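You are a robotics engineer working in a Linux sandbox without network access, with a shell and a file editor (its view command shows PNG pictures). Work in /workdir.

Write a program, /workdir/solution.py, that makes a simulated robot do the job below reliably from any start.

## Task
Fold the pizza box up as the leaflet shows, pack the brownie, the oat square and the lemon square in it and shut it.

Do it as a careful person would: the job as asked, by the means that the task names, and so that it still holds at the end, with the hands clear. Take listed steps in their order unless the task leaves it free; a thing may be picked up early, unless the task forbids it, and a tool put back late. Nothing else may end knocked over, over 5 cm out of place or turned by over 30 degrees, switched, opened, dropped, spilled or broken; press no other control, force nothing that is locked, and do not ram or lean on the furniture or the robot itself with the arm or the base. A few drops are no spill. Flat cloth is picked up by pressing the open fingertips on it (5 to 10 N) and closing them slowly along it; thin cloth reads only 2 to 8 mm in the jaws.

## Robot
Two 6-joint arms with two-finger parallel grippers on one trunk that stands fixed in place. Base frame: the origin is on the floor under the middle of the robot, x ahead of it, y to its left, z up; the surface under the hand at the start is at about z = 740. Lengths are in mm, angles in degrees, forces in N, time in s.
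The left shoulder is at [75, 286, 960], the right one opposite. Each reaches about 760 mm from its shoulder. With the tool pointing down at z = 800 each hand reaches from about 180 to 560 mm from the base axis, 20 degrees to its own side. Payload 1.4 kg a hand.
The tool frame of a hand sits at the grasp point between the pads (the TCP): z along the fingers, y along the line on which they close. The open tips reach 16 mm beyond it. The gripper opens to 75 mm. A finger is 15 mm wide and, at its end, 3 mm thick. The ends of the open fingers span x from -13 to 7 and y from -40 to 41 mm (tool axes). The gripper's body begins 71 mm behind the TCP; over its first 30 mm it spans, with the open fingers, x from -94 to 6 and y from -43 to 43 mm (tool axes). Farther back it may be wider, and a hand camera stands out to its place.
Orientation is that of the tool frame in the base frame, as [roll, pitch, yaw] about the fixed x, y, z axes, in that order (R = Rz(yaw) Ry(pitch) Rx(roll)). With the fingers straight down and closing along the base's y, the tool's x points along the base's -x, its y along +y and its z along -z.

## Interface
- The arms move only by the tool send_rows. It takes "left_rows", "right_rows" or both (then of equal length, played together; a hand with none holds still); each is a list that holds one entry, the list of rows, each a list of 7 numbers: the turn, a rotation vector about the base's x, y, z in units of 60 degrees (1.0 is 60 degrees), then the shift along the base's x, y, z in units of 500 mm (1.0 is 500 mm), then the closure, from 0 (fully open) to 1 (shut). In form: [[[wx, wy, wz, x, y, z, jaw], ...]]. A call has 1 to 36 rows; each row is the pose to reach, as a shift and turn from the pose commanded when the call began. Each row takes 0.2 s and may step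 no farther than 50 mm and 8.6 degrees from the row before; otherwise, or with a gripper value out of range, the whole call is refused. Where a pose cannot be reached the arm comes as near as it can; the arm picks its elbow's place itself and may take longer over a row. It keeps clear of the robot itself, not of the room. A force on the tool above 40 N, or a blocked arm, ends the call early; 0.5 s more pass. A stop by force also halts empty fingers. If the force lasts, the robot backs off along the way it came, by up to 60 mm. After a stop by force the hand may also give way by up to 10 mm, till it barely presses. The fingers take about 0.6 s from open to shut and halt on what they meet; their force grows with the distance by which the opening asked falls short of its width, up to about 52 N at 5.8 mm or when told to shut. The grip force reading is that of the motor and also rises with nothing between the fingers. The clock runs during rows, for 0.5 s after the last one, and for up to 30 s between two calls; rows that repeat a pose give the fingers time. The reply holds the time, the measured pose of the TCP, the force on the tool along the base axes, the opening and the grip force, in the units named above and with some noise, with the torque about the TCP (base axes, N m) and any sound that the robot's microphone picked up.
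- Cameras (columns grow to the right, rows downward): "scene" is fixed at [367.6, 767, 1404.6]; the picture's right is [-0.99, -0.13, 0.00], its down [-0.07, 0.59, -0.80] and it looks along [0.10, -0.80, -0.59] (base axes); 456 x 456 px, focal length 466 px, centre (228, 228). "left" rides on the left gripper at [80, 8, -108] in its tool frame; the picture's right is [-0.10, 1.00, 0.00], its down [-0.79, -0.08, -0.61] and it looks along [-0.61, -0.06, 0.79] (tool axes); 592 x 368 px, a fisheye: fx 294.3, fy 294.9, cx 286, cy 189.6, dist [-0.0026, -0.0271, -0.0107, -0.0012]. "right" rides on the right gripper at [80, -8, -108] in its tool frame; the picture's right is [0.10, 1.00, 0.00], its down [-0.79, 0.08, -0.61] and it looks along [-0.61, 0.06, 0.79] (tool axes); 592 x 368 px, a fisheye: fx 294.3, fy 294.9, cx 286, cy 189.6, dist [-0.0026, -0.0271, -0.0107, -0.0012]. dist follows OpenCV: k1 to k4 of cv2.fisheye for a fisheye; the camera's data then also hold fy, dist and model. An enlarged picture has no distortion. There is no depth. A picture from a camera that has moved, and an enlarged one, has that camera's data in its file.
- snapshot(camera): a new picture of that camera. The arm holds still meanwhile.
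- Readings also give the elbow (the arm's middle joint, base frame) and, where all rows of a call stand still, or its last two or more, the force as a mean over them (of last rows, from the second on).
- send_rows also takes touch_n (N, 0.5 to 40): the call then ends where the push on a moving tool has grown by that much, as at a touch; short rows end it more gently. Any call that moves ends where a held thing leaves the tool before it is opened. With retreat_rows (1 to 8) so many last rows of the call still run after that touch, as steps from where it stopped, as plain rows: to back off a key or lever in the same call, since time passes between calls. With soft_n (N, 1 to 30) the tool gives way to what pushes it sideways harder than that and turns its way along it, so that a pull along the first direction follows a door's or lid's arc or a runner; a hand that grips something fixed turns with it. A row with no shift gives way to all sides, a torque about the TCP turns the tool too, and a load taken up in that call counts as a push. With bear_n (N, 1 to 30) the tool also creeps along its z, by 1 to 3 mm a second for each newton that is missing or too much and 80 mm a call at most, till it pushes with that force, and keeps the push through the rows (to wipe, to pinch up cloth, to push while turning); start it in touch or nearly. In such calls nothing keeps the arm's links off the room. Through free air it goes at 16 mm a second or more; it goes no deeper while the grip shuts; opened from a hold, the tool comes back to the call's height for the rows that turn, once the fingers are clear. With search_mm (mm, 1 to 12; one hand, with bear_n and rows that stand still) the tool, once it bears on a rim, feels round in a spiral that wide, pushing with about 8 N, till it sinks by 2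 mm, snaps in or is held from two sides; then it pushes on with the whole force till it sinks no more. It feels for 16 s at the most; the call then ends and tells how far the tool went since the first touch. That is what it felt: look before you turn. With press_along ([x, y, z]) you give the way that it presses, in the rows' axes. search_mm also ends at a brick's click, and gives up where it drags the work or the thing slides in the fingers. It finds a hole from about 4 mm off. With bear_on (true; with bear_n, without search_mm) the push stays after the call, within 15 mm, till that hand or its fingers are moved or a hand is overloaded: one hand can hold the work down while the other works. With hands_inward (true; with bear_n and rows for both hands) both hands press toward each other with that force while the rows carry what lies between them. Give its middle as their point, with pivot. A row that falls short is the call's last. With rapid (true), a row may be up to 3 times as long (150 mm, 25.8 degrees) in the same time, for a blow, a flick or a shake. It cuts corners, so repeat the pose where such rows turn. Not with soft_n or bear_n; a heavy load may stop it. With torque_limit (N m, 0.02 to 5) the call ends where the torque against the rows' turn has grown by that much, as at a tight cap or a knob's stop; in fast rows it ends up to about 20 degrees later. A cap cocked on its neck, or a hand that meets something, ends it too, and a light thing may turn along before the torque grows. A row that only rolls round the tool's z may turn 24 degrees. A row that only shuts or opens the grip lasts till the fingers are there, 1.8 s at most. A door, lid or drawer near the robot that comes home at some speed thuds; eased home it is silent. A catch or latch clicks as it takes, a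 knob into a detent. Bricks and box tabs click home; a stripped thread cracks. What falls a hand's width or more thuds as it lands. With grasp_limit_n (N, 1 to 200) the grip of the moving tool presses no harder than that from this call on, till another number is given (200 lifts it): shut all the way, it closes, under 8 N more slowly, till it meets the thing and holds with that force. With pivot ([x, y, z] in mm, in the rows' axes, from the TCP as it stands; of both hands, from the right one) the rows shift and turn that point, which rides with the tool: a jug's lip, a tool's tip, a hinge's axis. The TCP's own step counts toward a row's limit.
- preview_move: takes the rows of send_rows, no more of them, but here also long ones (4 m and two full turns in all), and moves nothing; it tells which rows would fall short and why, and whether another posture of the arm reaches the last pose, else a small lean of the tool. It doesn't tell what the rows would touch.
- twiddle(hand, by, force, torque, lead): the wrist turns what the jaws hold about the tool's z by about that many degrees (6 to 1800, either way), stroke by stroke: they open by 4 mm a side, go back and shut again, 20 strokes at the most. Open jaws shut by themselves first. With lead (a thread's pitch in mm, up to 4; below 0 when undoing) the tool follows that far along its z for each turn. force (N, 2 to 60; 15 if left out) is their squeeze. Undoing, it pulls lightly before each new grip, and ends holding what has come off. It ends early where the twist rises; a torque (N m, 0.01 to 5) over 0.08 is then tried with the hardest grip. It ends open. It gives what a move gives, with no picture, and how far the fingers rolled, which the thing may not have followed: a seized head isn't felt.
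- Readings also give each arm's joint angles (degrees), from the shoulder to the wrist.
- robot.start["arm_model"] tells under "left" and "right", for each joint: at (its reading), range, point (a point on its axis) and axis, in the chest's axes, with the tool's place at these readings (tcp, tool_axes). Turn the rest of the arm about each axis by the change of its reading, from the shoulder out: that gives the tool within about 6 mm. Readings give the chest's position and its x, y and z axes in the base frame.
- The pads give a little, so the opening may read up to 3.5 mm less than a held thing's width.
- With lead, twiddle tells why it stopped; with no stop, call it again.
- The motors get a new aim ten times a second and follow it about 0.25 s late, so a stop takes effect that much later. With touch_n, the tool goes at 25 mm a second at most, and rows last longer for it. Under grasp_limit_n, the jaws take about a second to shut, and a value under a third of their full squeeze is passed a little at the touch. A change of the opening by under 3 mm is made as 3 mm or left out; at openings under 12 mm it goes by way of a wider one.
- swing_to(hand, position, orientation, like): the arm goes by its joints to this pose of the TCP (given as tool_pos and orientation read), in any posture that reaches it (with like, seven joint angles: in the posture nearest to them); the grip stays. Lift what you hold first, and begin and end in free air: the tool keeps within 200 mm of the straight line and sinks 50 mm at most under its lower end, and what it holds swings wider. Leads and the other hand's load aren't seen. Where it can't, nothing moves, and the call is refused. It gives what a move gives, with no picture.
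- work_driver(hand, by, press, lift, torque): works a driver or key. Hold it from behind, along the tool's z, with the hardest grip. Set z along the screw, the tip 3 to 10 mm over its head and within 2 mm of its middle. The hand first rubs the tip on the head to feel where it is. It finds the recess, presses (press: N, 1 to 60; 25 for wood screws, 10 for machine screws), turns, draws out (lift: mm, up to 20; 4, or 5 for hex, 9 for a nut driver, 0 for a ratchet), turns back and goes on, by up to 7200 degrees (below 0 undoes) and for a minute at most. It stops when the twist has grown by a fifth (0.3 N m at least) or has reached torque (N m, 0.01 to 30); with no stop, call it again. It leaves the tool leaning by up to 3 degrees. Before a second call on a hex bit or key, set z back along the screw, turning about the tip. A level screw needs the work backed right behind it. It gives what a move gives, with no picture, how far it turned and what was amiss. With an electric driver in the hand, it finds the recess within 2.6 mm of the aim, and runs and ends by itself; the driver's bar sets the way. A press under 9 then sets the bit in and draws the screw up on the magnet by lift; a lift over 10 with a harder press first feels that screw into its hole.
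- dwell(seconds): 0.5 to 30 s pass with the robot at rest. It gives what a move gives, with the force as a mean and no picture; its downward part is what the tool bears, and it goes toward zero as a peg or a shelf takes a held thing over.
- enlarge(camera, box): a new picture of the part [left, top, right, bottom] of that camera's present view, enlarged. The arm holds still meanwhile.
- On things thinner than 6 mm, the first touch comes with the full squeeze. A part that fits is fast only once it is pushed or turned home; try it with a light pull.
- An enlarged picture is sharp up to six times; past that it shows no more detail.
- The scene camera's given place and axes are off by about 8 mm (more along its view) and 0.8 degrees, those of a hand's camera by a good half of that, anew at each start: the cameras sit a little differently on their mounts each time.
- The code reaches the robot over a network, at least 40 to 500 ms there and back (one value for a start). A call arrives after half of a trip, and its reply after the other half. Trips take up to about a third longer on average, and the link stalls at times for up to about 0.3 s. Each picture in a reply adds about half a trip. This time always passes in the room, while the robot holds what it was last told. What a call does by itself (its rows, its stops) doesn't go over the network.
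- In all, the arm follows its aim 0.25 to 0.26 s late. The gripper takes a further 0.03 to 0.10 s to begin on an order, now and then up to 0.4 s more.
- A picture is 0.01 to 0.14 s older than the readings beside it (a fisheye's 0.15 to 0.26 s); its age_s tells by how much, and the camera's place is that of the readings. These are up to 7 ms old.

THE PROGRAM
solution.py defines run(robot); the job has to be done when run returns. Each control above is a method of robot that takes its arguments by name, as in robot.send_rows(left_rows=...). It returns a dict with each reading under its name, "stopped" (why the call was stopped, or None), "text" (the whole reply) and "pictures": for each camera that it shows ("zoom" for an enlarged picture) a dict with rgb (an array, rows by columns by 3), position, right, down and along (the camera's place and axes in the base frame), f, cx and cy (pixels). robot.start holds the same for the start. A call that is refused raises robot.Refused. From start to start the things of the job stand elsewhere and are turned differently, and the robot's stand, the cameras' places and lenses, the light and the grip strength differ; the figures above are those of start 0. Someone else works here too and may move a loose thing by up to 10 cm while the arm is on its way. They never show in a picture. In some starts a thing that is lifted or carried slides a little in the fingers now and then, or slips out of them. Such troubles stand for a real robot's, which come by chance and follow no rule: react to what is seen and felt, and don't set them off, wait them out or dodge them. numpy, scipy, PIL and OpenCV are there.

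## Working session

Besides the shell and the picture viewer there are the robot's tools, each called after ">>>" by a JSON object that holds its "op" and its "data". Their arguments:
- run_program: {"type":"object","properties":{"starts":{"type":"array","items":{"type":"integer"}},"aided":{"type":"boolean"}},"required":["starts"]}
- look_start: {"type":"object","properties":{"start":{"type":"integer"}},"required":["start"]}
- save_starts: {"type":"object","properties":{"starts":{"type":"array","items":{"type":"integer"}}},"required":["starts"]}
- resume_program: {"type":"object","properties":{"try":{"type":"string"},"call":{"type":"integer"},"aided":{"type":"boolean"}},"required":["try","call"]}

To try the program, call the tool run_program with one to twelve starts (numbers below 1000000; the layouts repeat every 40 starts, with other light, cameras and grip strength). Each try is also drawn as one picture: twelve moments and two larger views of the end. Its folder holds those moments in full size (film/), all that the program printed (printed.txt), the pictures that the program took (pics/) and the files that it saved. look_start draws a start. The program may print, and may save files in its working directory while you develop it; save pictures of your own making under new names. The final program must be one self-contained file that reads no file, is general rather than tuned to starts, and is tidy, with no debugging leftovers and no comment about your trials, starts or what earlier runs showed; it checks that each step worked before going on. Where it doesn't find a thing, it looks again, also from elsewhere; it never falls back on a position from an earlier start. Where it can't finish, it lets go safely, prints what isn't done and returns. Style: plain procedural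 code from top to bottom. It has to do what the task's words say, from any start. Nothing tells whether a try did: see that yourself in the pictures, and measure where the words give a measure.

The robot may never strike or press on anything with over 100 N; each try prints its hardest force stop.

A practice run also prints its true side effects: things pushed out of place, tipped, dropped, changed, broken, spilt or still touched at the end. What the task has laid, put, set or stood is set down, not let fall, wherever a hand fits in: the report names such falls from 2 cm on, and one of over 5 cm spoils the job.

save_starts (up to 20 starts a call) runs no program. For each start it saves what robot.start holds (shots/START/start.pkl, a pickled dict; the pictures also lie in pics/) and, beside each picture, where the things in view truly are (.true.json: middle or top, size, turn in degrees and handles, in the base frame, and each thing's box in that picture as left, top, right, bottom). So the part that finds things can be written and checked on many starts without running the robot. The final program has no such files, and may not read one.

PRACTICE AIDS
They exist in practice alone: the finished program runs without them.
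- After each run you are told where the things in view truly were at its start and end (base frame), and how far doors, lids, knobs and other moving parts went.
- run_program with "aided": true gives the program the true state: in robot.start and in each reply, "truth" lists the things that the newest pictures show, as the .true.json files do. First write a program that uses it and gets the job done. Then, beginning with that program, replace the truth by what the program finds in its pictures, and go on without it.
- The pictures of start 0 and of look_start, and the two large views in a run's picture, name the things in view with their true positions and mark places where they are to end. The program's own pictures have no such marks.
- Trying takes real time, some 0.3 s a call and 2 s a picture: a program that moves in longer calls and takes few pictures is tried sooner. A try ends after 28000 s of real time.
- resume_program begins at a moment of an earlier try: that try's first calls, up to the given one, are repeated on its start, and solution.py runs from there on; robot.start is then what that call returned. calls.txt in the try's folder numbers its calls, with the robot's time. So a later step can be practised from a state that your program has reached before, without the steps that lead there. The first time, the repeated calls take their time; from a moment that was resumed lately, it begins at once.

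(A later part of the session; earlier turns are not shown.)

```bash
cd /workdir; wc src/*.py; cat src/a_arm.py
```

```text
  310  1934 13155 src/a_arm.py
  260  1604 11586 src/b_box.py
  256  1828 13013 src/c_see.py
  163   976  8105 src/d_look.py
  433  3145 21041 src/e_fold.py
  271  1727 12430 src/f_pack.py
   47   205  1827 src/g_run.py
  137   512  7403 src/z_dev.py
 1877 11931 88560 total
ctx8 (17:45): base error model, wall-clamp drag, plan W written (dev/ed.py = sub/cut helpers for editing src). Run 059 = first whole aided run with W.
"""Fold the pizza box as its leaflet shows, pack the three cakes in it and shut it.

Lengths are in mm, forces in N. The box frame has its origin on the table under the middle of the
box's floor, x across the box and y toward the lid.
"""
import re
from itertools import product

import cv2
import numpy as np
from scipy.ndimage import map_coordinates
from scipy.optimize import least_squares
from scipy.spatial import cKDTree
from scipy.spatial.transform import Rotation

HANDS = ('left', 'right')
OTHER = {'left': 'right', 'right': 'left'}
SIGN = {'left': 1, 'right': -1}
TABLE = 740.0
X_AXIS, Y_AXIS, UP = np.eye(3)
DOWN = np.diag([-1.0, 1.0, -1.0])
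S = {}  # what is known just now: the robot, its arms, the box and the room round it


class Setback(Exception):
    """A move or a step did not go as planned."""


class Unfinished(Exception):
    """The job cannot be taken further."""


def sind(a):
    return np.sin(np.radians(a))


def cosd(a):
    return np.cos(np.radians(a))


def norm(v):
    return np.linalg.norm(v, axis=-1)


def rot(w):
    w = np.asarray(w, float)
    return Rotation.from_rotvec(w.reshape(-1, 3)).as_matrix().reshape(w.shape[:-1] + (3, 3))


def turn(axis, degrees):
    return rot(np.radians(np.asarray(degrees, float))[..., None] * axis)


def rotvec(R):
    return Rotation.from_matrix(R.reshape(-1, 3, 3)).as_rotvec().reshape(R.shape[:-1])


def times(R, v):
    return (R @ np.asarray(v, float)[..., None])[..., 0]


def inverse(R):
    return np.swapaxes(R, -1, -2)


# ---------------------------------------------------------------- the arms

Q_ZERO = np.radians([0, 0, 90, 0, 90, 0])
Q_LOW = np.radians([-148, -88, 2, -88, 2, -118])
Q_HIGH = np.radians([173, 118, 175, 88, 178, 118])
JOINTS = np.array([[60, 0, 919.1], [80, 0, 960], [80, 0, 1224], [325, 0, 1284], [399, 0, 1284], [434.3, 0, 1284]])
TCP = np.array([565.3, 0, 1240])
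TOOL = np.array([[0, 0, 1.0], [0, 1, 0], [-1, 0, 0]])
TIP = np.array([0, 0, 14.0])  # the fingertips in the tool frame
MASSES = [(1, 1.24, (80, 0, 1092)), (2, 0.85, (202.5, 0, 1254)), (3, 0.46, (362, 0, 1284)),
          (4, 0.35, (434.3, 0, 1284)), (5, 0.7, (480.3, 0, 1280))]  # link, kg, place
STIFFNESS = np.array([80, 80, 80, 10, 10, 10.0])  # N m per radian
FRICTION = np.radians([0.45, 0.85, 0.55, 0.3, 0.45, 0.45])  # how far the joints trail their command
LASH = np.array([0.185, 0.03, 0.05, 0.05, 0.04, 0.08])  # how far they trail their reading, degrees
Q_USUAL = np.radians([20, 25, 85, 70, 90, 0])
# Errors of an arm, as expected and their spread. Rows: the joints' offsets, their bend per N m of weight, their play
# under it and their drift per radian (degrees); the shift and turn of the camera on its mount, and of the arm's foot.
ERRORS = np.array([[0, 0.7, -0.3, 0, 0, 0], [0, 0, 0.22, 0, 0, 0], [0, 0, 0, 0.2, 0.05, 0.35],
                   [0, 0, -0.4, -0.55, -0.4, 0], [0, 0, 0, 0, 0, 0], [5, 0, -2.5, 0, -1.2, 0]])
ERROR_SPREAD = np.array([[0.7, 0.7, 0.7, 2, 2, 2], [0, 0, 0.03, 0, 0.3, 0], [0, 0, 0, 0.2, 0, 0.3],
                         [0.3, 0.3, 0.3, 0.3, 0.3, 0.3], [3, 3, 4, 0.35, 0.35, 0.35], [15, 8, 5, 0.4, 0.6, 0]])
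AS_READ = 0 * ERRORS  # the arm as the robot takes it to be


def foot(hand, errors=None):
    """Turn and shift that take an arm to its place on the trunk."""
    shift, tilt = np.split((S['errors'][hand] if errors is None else errors)[5], 2)
    R, pivot = rot(np.radians(tilt)), np.array([60, 0, 900])
    return R, pivot - R @ pivot + shift + [0, 300 * SIGN[hand], 0]


def links(hand, q, errors=None):
    """Turn and shift of each link, and the point and direction of each joint's axis."""
    s = SIGN[hand]
    axes = np.array([[0, 0, -s], [0, 1, 0], [0, 1, 0], [0, 1, 0], [0, 0, s], [-s, 0, 0]], float)
    turns, (R, t), out = rot((q - Q_ZERO)[..., None] * axes), foot(hand, errors), []
    for i in range(6):
        point = R @ JOINTS[i] + t + 0 * q[..., :3]
        R = R @ turns[..., i, :, :]
        t = point - R @ JOINTS[i]
        out.append((R, t, point, R @ axes[i]))
    return out


def forward(hand, q, errors=None):
    R, t = links(hand, q, errors)[5][:2]
    return R @ TCP + t, R @ TOOL


def backward(hand, p, R, errors=None):
    """Joint angles for a tool pose, and their margin to the limits in degrees (below 0: out of reach)."""
    s, (R0, t0) = SIGN[hand], foot(hand, errors)
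    c = (p + R @ [-44, 0, -166.3] - t0) @ R0 - [60, 0, 960]
    az = np.arctan2(c[..., 1], c[..., 0])
    ca, sa = np.cos(az)[..., None], np.sin(az)[..., None]
    M = R0.T @ R @ TOOL.T
    m0, m1 = ca * M[..., 0, :] + sa * M[..., 1, :], ca * M[..., 1, :] - sa * M[..., 0, :]
    pitch = (np.arctan2(-M[..., 2, 0], m0[..., 0]) + np.pi / 2) % (2 * np.pi) - np.pi / 2
    r, z = np.hypot(c[..., 0], c[..., 1]) - 20 - 74 * np.cos(pitch), c[..., 2] + 74 * np.sin(pitch)
    d = np.hypot(r, z)
    upper = np.arctan2(r, z) - np.arccos(np.clip((264 ** 2 + d * d - 252.24 ** 2) / (528 * d), -1, 1))
    fore = np.arctan2(r - 264 * np.sin(upper), z - 264 * np.cos(upper)) % (2 * np.pi) - np.radians(76.24)
    q = np.stack([-s * az, upper, fore - upper + np.pi / 2, pitch - fore,
                  np.pi / 2 + s * np.arcsin(np.clip(m1[..., 0], -1, 1)), -s * np.arctan2(-m1[..., 2], m1[..., 1])], -1)
    return q, np.minimum(np.degrees(np.minimum(q - Q_LOW, Q_HIGH - q)).min(-1), (514 - d) / 2)


def torques(L, point, force):
    """Joint torques (N m) of a force at a point."""
    return np.stack([(np.cross(axis, point - at) * force).sum(-1) for _, _, at, axis in L], -1) / 1000


def weight_torques(hand, q):
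    L = links(hand, q)
    return sum(torques(L, L[i][0] @ c + L[i][1], -9.81 * m * UP) * (np.arange(6) <= i) for i, m, c in MASSES)


def misreading(hand, q, lag=0.0, errors=None, tau=None):
    """True minus read joint angles; `lag` is how far the readings are behind their command, `tau` the load."""
    offset, bend, play, drift = (S['errors'][hand] if errors is None else errors)[:4]
    tau = weight_torques(hand, q) if tau is None else tau
    return np.radians(offset + bend * tau + play * np.tanh(tau / 0.05) + drift * (q - Q_USUAL) - LASH * np.tanh(lag / 0.0026))


def read_joints(hand):
    R = Rotation.from_euler('xyz', S['reply'][hand + '_orientation'], degrees=True).as_matrix()
    return backward(hand, np.array(S['reply'][hand + '_tool_pos']), R, AS_READ)[0]


def true_joints(hand):
    q = read_joints(hand)
    lag = S[hand]['sent'] - q
    return q + misreading(hand, q, lag, tau=weight_torques(hand, q) - STIFFNESS * lag * S[hand]['F'].any())


def opening(hand):
    return S['reply'][hand + '_gripper_width']


def take_over(hand, w):
    """Go on from where the arm is read to be."""
    q = read_joints(hand)
    S[hand] = dict(sent=q, aim=q + misreading(hand, q), lead=np.zeros(6), w=w, F=np.zeros(3), off=np.zeros(3), adrift=True)


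# ---------------------------------------------------------------- moving

def pose(p, R, w=None, off=TIP, F=(0, 0, 0), n=0):
    """A waypoint: the tool's point `off` is at p and pushes with F; the jaws are w apart; n rows lead there."""
    return dict(p=np.array(p, float), R=R, w=w, off=np.array(off, float), F=np.array(F, float), n=n)


def shifted(k, by, **changes):
    return dict(k, p=k['p'] + by, **changes)


def sided(s, way):
    """A way as it is (s = 1), or its mirror image across the box for the other hand (s = -1)."""
    M, N = np.diag([s, 1, 1]), np.diag([1, s, 1])
    return [dict(k, p=M @ k['p'], R=M @ k['R'] @ N, off=N @ k['off'], F=M @ k['F']) for k in way]


def leaning(tilt, pitch, spin=180):
    """A tool turned about the upright, then leant toward the box's right and toward its front."""
    return turn(X_AXIS, tilt) @ turn(Y_AXIS, pitch) @ turn(UP, spin) @ DOWN


def on_box(way):
    c, R = S['place']
    return [dict(k, p=c + R @ k['p'], R=R @ k['R'], F=R @ k['F']) for k in way]


def tool_poses(way):
    return np.array([k['p'] - k['R'] @ k['off'] for k in way]), np.array([k['R'] for k in way])


def send(jobs, **options):
    """Play rows of joint targets and openings, for one hand or both."""
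    parts = 0
    for hand, rows in jobs.items():
        Q = np.vstack([S[hand]['sent'], rows[:, :6]])
        p, R = forward(hand, Q)
        parts = np.max([parts + 0 * rows[:, 0], norm(np.diff(p, axis=0)) / 44,
                        np.degrees(norm(rotvec(R[1:] @ inverse(R[:-1])))) / 7.8,
                        np.degrees(abs(np.diff(Q, axis=0))).max(1) / (5.5 if norm(S[hand]['F']) > 6 else 11)], 0)
    steps = np.concatenate([i + np.arange(1, m + 1) / m for i, m in enumerate(parts.astype(int) + 1)])
    fine = {hand: np.array([np.interp(steps, range(len(rows) + 1), np.r_[first, column]) for first, column
                            in zip(S[hand]['sent'], rows.T)] + [rows[np.ceil(steps - 1e-6).astype(int) - 1, 6]]).T
            for hand, rows in jobs.items()}
    for first in range(0, len(steps), 36):
        for hand in jobs:
            chunk = fine[hand][first:first + 36]
            (p0, R0), (p, R) = forward(hand, S[hand]['sent'], AS_READ), forward(hand, chunk[:, :6], AS_READ)
            table = np.c_[np.degrees(rotvec(R @ R0.T)) / 60, (p - p0) / 500, np.clip(1 - chunk[:, 6] / 75, 0, 1)]
            options[hand + '_rows'] = [table.tolist()]
            S[hand].update(sent=chunk[-1, :6], w=chunk[-1, 6])
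        S['reply'] = reply = S['robot'].send_rows(**options)
        S['clicks'] += reply['text'].count('click')
        short = [float(mm) for mm in re.findall(r'short by (\d+\.?\d*) mm', reply['text'])]
        for hand in jobs:
            S[hand]['adrift'] |= bool(short)
            if reply['stopped']:
                take_over(hand, 0 if S[hand]['w'] == 0 else opening(hand))
        if reply['stopped'] or max(short, default=0) > 12:
            raise Setback(reply['stopped'] or 'an arm fell short')


def swing_true(hand):
    """After a stop or a shortfall, make the arm's command the one that is kept here."""
    p, R = forward(hand, S[hand]['sent'], AS_READ)
    try:
        S['reply'] = S['robot'].swing_to(
            hand=hand, position=p.tolist(), like=list(S['reply'][hand + '_joint angles']),
            orientation=Rotation.from_matrix(R).as_euler('xyz', degrees=True).tolist())
        S[hand]['adrift'] = False
    except S['robot'].Refused as refusal:
        print('Refused:', refusal)


def follow(jobs, wait=0, **options):
    """Take the arms through true joint angles, allowing for misreading and friction."""
    rows = {}
    for hand, (Q, W, push) in jobs.items():
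        arm, lead = S[hand], []
        for step in np.diff(np.vstack([arm['aim'], Q]), axis=0):
            arm['lead'] = np.clip(arm['lead'] + 3 * step, -FRICTION, FRICTION)
            lead.append(arm['lead'])
        aims = np.c_[np.clip(Q - misreading(hand, Q) + lead + push, Q_LOW + 0.02, Q_HIGH - 0.02), W]
        rows[hand], arm['aim'] = np.vstack([aims] + [aims[-1]] * wait), Q[-1]
    send(rows, **options)


def overshoot(hand, Q, point, force):
    """How far the soft joints must be aimed beyond Q to push with that force."""
    push = torques(links(hand, Q), point, force) / STIFFNESS
    return push * np.minimum(1, 86 / (norm(forward(hand, Q + push)[0] - forward(hand, Q)[0]) + 1e-9))[..., None]


def straight(hand, way, step, swing):
    """Joint angles, openings and pushes that lead straight from waypoint to waypoint."""
    arm, rows = S[hand], []
    (p, R), w, F, off = forward(hand, arm['aim']), arm['w'], arm['F'], arm['off']
    for k in way:
        start, v = p + R @ k['off'], rotvec(k['R'] @ R.T)
        far = max(norm(k['p'] - start), norm(k['p'] - k['R'] @ k['off'] - p))
        n = k['n'] or int(max(far / step, np.degrees(norm(v)) / swing, norm(k['F'] - F) / 3.5)) + 1
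        w = w if k['w'] is None else k['w']
        for t in np.arange(1, n + 1) / n:
            Rt, c = rot(v * t) @ R, start + (k['p'] - start) * t
            rows.append((c - Rt @ k['off'], Rt, w, c + Rt @ (off - k['off']) * (1 - t), F + (k['F'] - F) * t))
        p, R, F, off = rows[-1][0], rows[-1][1], k['F'], k['off']
    P, R, W, touch, forces = (np.array(column) for column in zip(*rows))
    Q, margin = backward(hand, P, R)
    if margin.min() < -1:
        raise Setback('a pose is beyond the %s arm' % hand)
    return Q, W, overshoot(hand, Q, touch, forces)


def move_hands(ways, step=30, swing=6.5, **options):
    follow({hand: straight(hand, way, step, swing) for hand, way in ways.items()}, **options)
    for hand, way in ways.items():
        S[hand].update(F=way[-1]['F'], off=way[-1]['off'])


def move(hand, way, **options):
    move_hands({hand: way}, **options)


def work(hand, way, **options):
    move(hand, on_box(way), **options)


def fingertips(hand):
    p, R = forward(hand, true_joints(hand))
    return p + R @ TIP


def pushing(hand):
    """The force with which the tool pushes, from how far the joints stay behind their command."""
    q, trust = read_joints(hand), 1 / np.array([0.4, 1.3, 0.8, 0.1, 0.08, 0.08])
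    p, R = forward(hand, q)
    J = torques(links(hand, q), p + R @ S[hand]['off'], np.eye(3)).T
    return np.linalg.lstsq(J * trust[:, None], STIFFNESS * (S[hand]['sent'] - q) * trust, rcond=None)[0]
```

```bash
cd /workdir; cat src/b_box.py
```

```text
# ---------------------------------------------------------------- the box

def mirrored(half):
    return half + [(-x, y) for x, y in half[::-1]]


def flipped(s, outline):
    return [(s * x, y) for x, y in outline]


# Each panel: its parent, a point of its crease, the way out from there and its outline, all as it lies flat.
PANELS = {'floor': (None, (0, 0), (0, 1), mirrored([(76.5, 81.6), (76.5, -81.6)])),
          'front wall': ('floor', (0, -81.6), (0, -1), mirrored([(76.3, -81.6), (76.3, -128.6)])),
          'wall top': ('front wall', (0, -128.6), (0, -1), mirrored([(72.4, -128.6), (72, -135.3)])),
          'inner wall': ('wall top', (0, -135.3), (0, -1), mirrored([(72, -135.3), (69.6, -178.4)])),
          'back wall': ('floor', (0, 81.6), (0, 1), mirrored([(75.5, 128.9), (75.5, 81.6)])),
          'lid': ('back wall', (0, 128.9), (0, 1), mirrored([(72, 280.4), (72, 128.9)])),
          'lid flap': ('lid', (0, 280.4), (0, 1), mirrored([(54.8, 318.5), (66.4, 280.4)]))}
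LATCHED = {'front wall': 89.4, 'wall top': 87.6, 'inner wall': 92.5, 'left side': 89.5, 'right side': 89.5,
           'left front ear': 90, 'right front ear': 90}  # the angles that the tabs in their slots fix
SIDE = {-1: 'left', 1: 'right'}
for s, name in SIDE.items():
    PANELS[name + ' side'] = ('floor', (76.5 * s, 0), (s, 0), flipped(
        s, [(76.5, 78.25), (121.9, 78.25), (121.9, -78.25), (76.5, -78.25)]))
    PANELS[name + ' front ear'] = (name + ' side', (0, -78.25), (0, -1), flipped(
        s, [(78.6, -78.25), (119.9, -78.25), (119.8, -117.2), (109.6, -136.9), (78.6, -136.9)]))
    PANELS[name + ' back ear'] = (name + ' side', (0, 78.25), (0, 1), flipped(
        s, [(78.7, 78.25), (78.7, 131.9), (110.5, 131.9), (120, 112.4), (120, 78.25)]))
    PANELS[name + ' lid wing'] = ('lid', (72 * s, 0), (s, 0), flipped(
        s, [(72, 273), (109.7, 258.1), (109.8, 176.7), (102.6, 162.3), (94.8, 150), (86.9, 141.1), (79, 135.9),
            (72, 134.2)]))


def panel_frames(angles):
    """Turn and shift that take each panel from flat to its place in the box frame."""
    frames = {}
    for name, (parent, crease, out, _) in PANELS.items():
        R0, t0 = frames[parent] if parent else (np.eye(3), np.zeros(3))
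        crease, R = np.array([*crease, 1.5]), turn(np.array([out[1], -out[0], 0.0]), angles.get(name, 0))
        frames[name] = (R0 @ R, t0 + R0 @ (crease - R @ crease))
    return frames


def spread(outline, step=8):
    """Points all over a panel."""
    P = np.array(outline, 'f4')
    grid = np.mgrid[P[:, 0].min():P[:, 0].max():step, P[:, 1].min():P[:, 1].max():step].reshape(2, -1).T
    points = [p for p in grid if cv2.pointPolygonTest(P, (float(p[0]), float(p[1])), False) > 0]
    for a, b in zip(P, np.roll(P, 1, 0)):
        points += list(np.linspace(a, b, int(norm(b - a) / step) + 2))
    return np.c_[points, np.full(len(points), 1.5)]


PANEL_POINTS = {name: spread(panel[3]) for name, panel in PANELS.items()}


def card_points(angles, skip=()):
    return np.vstack([PANEL_POINTS[name] @ R.T + t for name, (R, t) in panel_frames(angles).items() if name not in skip])


def placed(x, y, yaw):
    return np.array([x, y, TABLE]), turn(UP, yaw)


def yaw_of(R):
    return np.degrees(np.arctan2(R[1, 0], R[0, 0]))


def spot_of(place):
    return np.array([*place[0][:2], yaw_of(place[1])])


def to_box(p):
    return (p - S['place'][0]) @ S['place'][1]


def from_box(p):
    return np.asarray(p, float) @ S['place'][1].T + S['place'][0]


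# ---------------------------------------------------------------- keeping clear

# The arm as balls (x, y, z, radius): a finger and the gripper in the tool frame, the rest on its links.
FINGER = np.array([(0, 2, 8, 6), (-8, 5, -15, 13), (-15, 9, -44, 20), (-50, 10, -50, 15), (-82, 11, -56, 15)], float)
PALM = np.array([(-20, 22, -78, 24), (-68, 22, -78, 24), (-20, -22, -78, 24), (-68, -22, -78, 24), (-44, 0, -105, 32),
                 (-44, 0, -135, 32), (-44, 0, -166, 32), (92, 0, -120, 22), (20, 0, -118, 10), (55, 0, -119, 10)], float)
LIMBS = {3: np.array([(399, 0, 1319, 40), (399, 0, 1349, 44), (325, 0, 1284, 38), (362, 0, 1314, 38)], float),
         2: np.array([(x, 0, 1284, 35) for x in (275, 225, 175, 125, 80)], float),
         1: np.array([(80, 0, z, 40) for z in (1224, 1145, 1066)], float)}
RADII = np.vstack([FINGER, FINGER, PALM, *LIMBS.values()])[:, 3]
CELL, MAP_CORNER, MAP_SHAPE = 4.0, np.array([0, -700.0]), (250, 350)  # the map of the table


def balls(hand, q, w, errors=None):
    L = links(hand, q, errors)
    R, p = L[5][0] @ TOOL, L[5][0] @ TCP + L[5][1]
    finger = FINGER[:, :3] + np.asarray(w, float)[..., None, None] * [0, 0.5, 0] + 0 * p[..., None, :]
    tool = np.concatenate([finger, finger * [1, -1, 1], PALM[:, :3] + 0 * p[..., None, :]], -2)
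    limbs = [B[:, :3] @ inverse(L[i][0]) + L[i][1][..., None, :] for i, B in LIMBS.items()]
    return np.concatenate([tool @ inverse(R) + p[..., None, :]] + limbs, -2)


def aimed_balls(hand, Q, w, push=0):
    """The arm where the robot takes it to be sent."""
    return balls(hand, Q - misreading(hand, Q) + push, w, AS_READ)


def on_map(distances, P):
    cell = np.clip(((P[..., :2] - MAP_CORNER) / CELL + 0.5).astype(int), 0, np.array(MAP_SHAPE) - 1)
    return distances[cell[..., 0], cell[..., 1]]


def off_body(hand, B):
    """Least distance of the balls from the robot's chest and shoulder."""
    d = np.minimum(np.hypot(np.maximum(B[..., 0] - 161, 0), np.maximum(B[..., 2] - 857, 0)),
                   np.hypot(B[..., 0] - 60, B[..., 1] - 300 * SIGN[hand]) - 66)
    return (d - RADII)[..., :-6].min(-1)


def room(B):
    """Least distance of the balls from the table and the things on it."""
    d = B[..., 2] - TABLE - 3
    d[..., [0, 1, 5, 6]] = 999
    for distances, top in S['things']:
        d = np.minimum(d, np.hypot(on_map(distances, B), np.maximum(B[..., 2] - top, 0)))
    return (d - RADII).min(-1)


def off_card(B, angles=None, skip=()):
    """Least distance of the balls from the panels that stand up."""
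    P = card_points(angles or S['angles'], skip)
    P = np.vstack([from_box(P[P[:, 2] > 8]), np.zeros(3)])
    return (np.minimum(cKDTree(P).query(B, distance_upper_bound=120)[0], 120) - RADII).min(-1)


def apart(B, other):
    """Least distance of the balls from those of the other arm, in any of its poses."""
    A, C = B.reshape(-1, 3).astype('f4'), other.reshape(-1, 3).astype('f4')
    d = np.sqrt(np.maximum((A * A).sum(1)[:, None] + (C * C).sum(1) - 2 * A @ C.T, 0))
    d -= np.tile(RADII, len(C) // len(RADII)).astype('f4')
    return (d.min(1).reshape(B.shape[:-1]) - RADII).min(-1)


def arm_now(hand):
    """The arm where it is and where it is aimed."""
    return np.array([balls(hand, S[hand]['aim'], S[hand]['w']), balls(hand, S[hand]['sent'], S[hand]['w'], AS_READ)])


def reach(hand, way):
    """Joint angles, their margins and the balls along a way, and the balls where its forces aim the arm."""
    P, R = tool_poses(way)
    Q, margin = backward(hand, P, R)
    W = [k['w'] or 0 for k in way]
    push = overshoot(hand, Q, np.array([k['p'] for k in way]), np.array([k['F'] for k in way]))
    return Q, margin, balls(hand, Q, W), aimed_balls(hand, Q, W, push)


def between(points):
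    return np.vstack([np.linspace(a, b, int(np.degrees(abs(b - a).max()) / 3.5) + 2)[1:]
                      for a, b in zip(points[:-1], points[1:])])


def raised(hand, p, R, z):
    """Joint angles at the highest place up to z over a pose that the arm reaches."""
    Q, margin = backward(hand, p + np.linspace(0, max(z - p[2], 0), 9)[:, None] * UP, R + np.zeros((9, 1, 1)))
    return Q[max(np.cumprod(margin > 2).sum() - 1, 0)]


def travel(hand, target, wait=0):
    """Go to a waypoint in free air by a route that keeps clear of everything."""
    arm, dice = S[hand], np.random.default_rng(0)
    w = arm['w'] if target['w'] is None else target['w']
    start, end = forward(hand, arm['aim']), (target['p'] - target['R'] @ target['off'], target['R'])
    goal, margin = backward(hand, *end)
    if margin < -1:
        raise Setback('a pose is beyond the %s arm' % hand)
    other, best = arm_now(OTHER[hand]), (-np.inf, None)
    for attempt in range(160):
        heights = [0, 860, 900, 950][attempt] + np.zeros(2) if attempt < 4 else dice.uniform(800, 1000, 2)
        a, b = raised(hand, *start, heights[0]), raised(hand, *end, heights[1])
        middle = (a + b) / 2 + (attempt > 3) * dice.normal(0, [0.3, 0.35, 0.25, 0.3, 0.25, 0.2])
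        Q = between([arm['aim'], a, np.clip(middle, Q_LOW + 0.1, Q_HIGH - 0.1), b, goal])
        B = balls(hand, Q, max(w, arm['w']))
        tips = forward(hand, Q)[0][:, 2] - 14 - TABLE
        clear = np.min([room(B) * 2, off_body(hand, aimed_balls(hand, Q, 75)) * 2, off_card(B) * 1.5,
                        apart(B, other) - 5, tips], 0)
        score = clear.min() - min(clear[0], clear[-1], 30)
        if score > best[0]:
            best = (score, Q)
        if score > -3:
            break
    if best[0] < -20:
        raise Setback('no clear way for the %s arm' % hand)
    p, R = forward(hand, np.vstack([arm['aim'], best[1]]))
    cost = np.cumsum(np.maximum(norm(np.diff(p, axis=0)) / 38, np.degrees(norm(rotvec(R[1:] @ inverse(R[:-1])))) / 7.2))
    at = np.linspace(0, cost[-1], int(cost[-1]) + 2)[1:]
    Q = np.array([np.interp(at, np.r_[0, cost], np.r_[first, column]) for first, column in zip(arm['aim'], best[1].T)]).T
    arm['F'], arm['off'] = np.zeros(3), target['off']
    follow({hand: (Q, [w] * len(Q), 0)}, wait=wait)
    if arm['adrift']:
        swing_true(hand)


def park(hand):
    """Take a hand out of the way, to its own side of the box."""
    y = np.clip(SIGN[hand] * S['place'][0][1] + 310, 330, 560)
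    target = pose([250, y * SIGN[hand], 975], turn(UP, SIGN[hand] * (y - 300) / 6) @ DOWN, 75)
    if norm(fingertips(hand) - target['p']) > 60:
        travel(hand, target)


def lift_off(hand, height=70, w=None):
    """Stop pushing and go straight up."""
    p, R = forward(hand, S[hand]['aim'])
    top = forward(hand, raised(hand, p, R, p[2] + height))[0]
    move(hand, [pose(p + R @ TIP, R, w, n=3), pose(top + R @ TIP, R)])


def recover():
    """After a setback: let go and lift clear."""
    for hand in HANDS:
        for _ in range(3):
            try:
                if fingertips(hand)[2] < 880 or S[hand]['F'].any():
                    lift_off(hand, w=min(opening(hand) + 20, 75) if opening(hand) > 1 else 0)
                if S[hand]['adrift']:
                    swing_true(hand)
                break
            except (Setback, S['robot'].Refused):
                take_over(hand, opening(hand))


def attempt(action, *arguments):
    """Do something, and tell whether it went through without a setback."""
    try:
        action(*arguments)
        return True
    except (Setback, S['robot'].Refused) as setback:
        print('Setback:', setback)
        recover()
        return False


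def merit(hand, way, skip=None, angles=None):
    """How safely the arm goes a way on the box (under 0: not at all), and its balls on it, as reached and as aimed."""
    way = on_box(way)
    margin = backward(hand, *tool_poses(way))[1].min()
    if margin < 0:
        return 4 * margin - 20, None
    _, _, B, aimed = reach(hand, way)
    score = min(4 * margin, 2 * room(B).min(), 2 * off_body(hand, aimed).min())
    if skip is not None and score > 0:
        score = min(score, 3 * off_card(B, angles, skip).min())
    return score, np.stack([B, aimed], 1)


def best_of(plans):
    return max(plans, key=lambda plan: plan[0])
```

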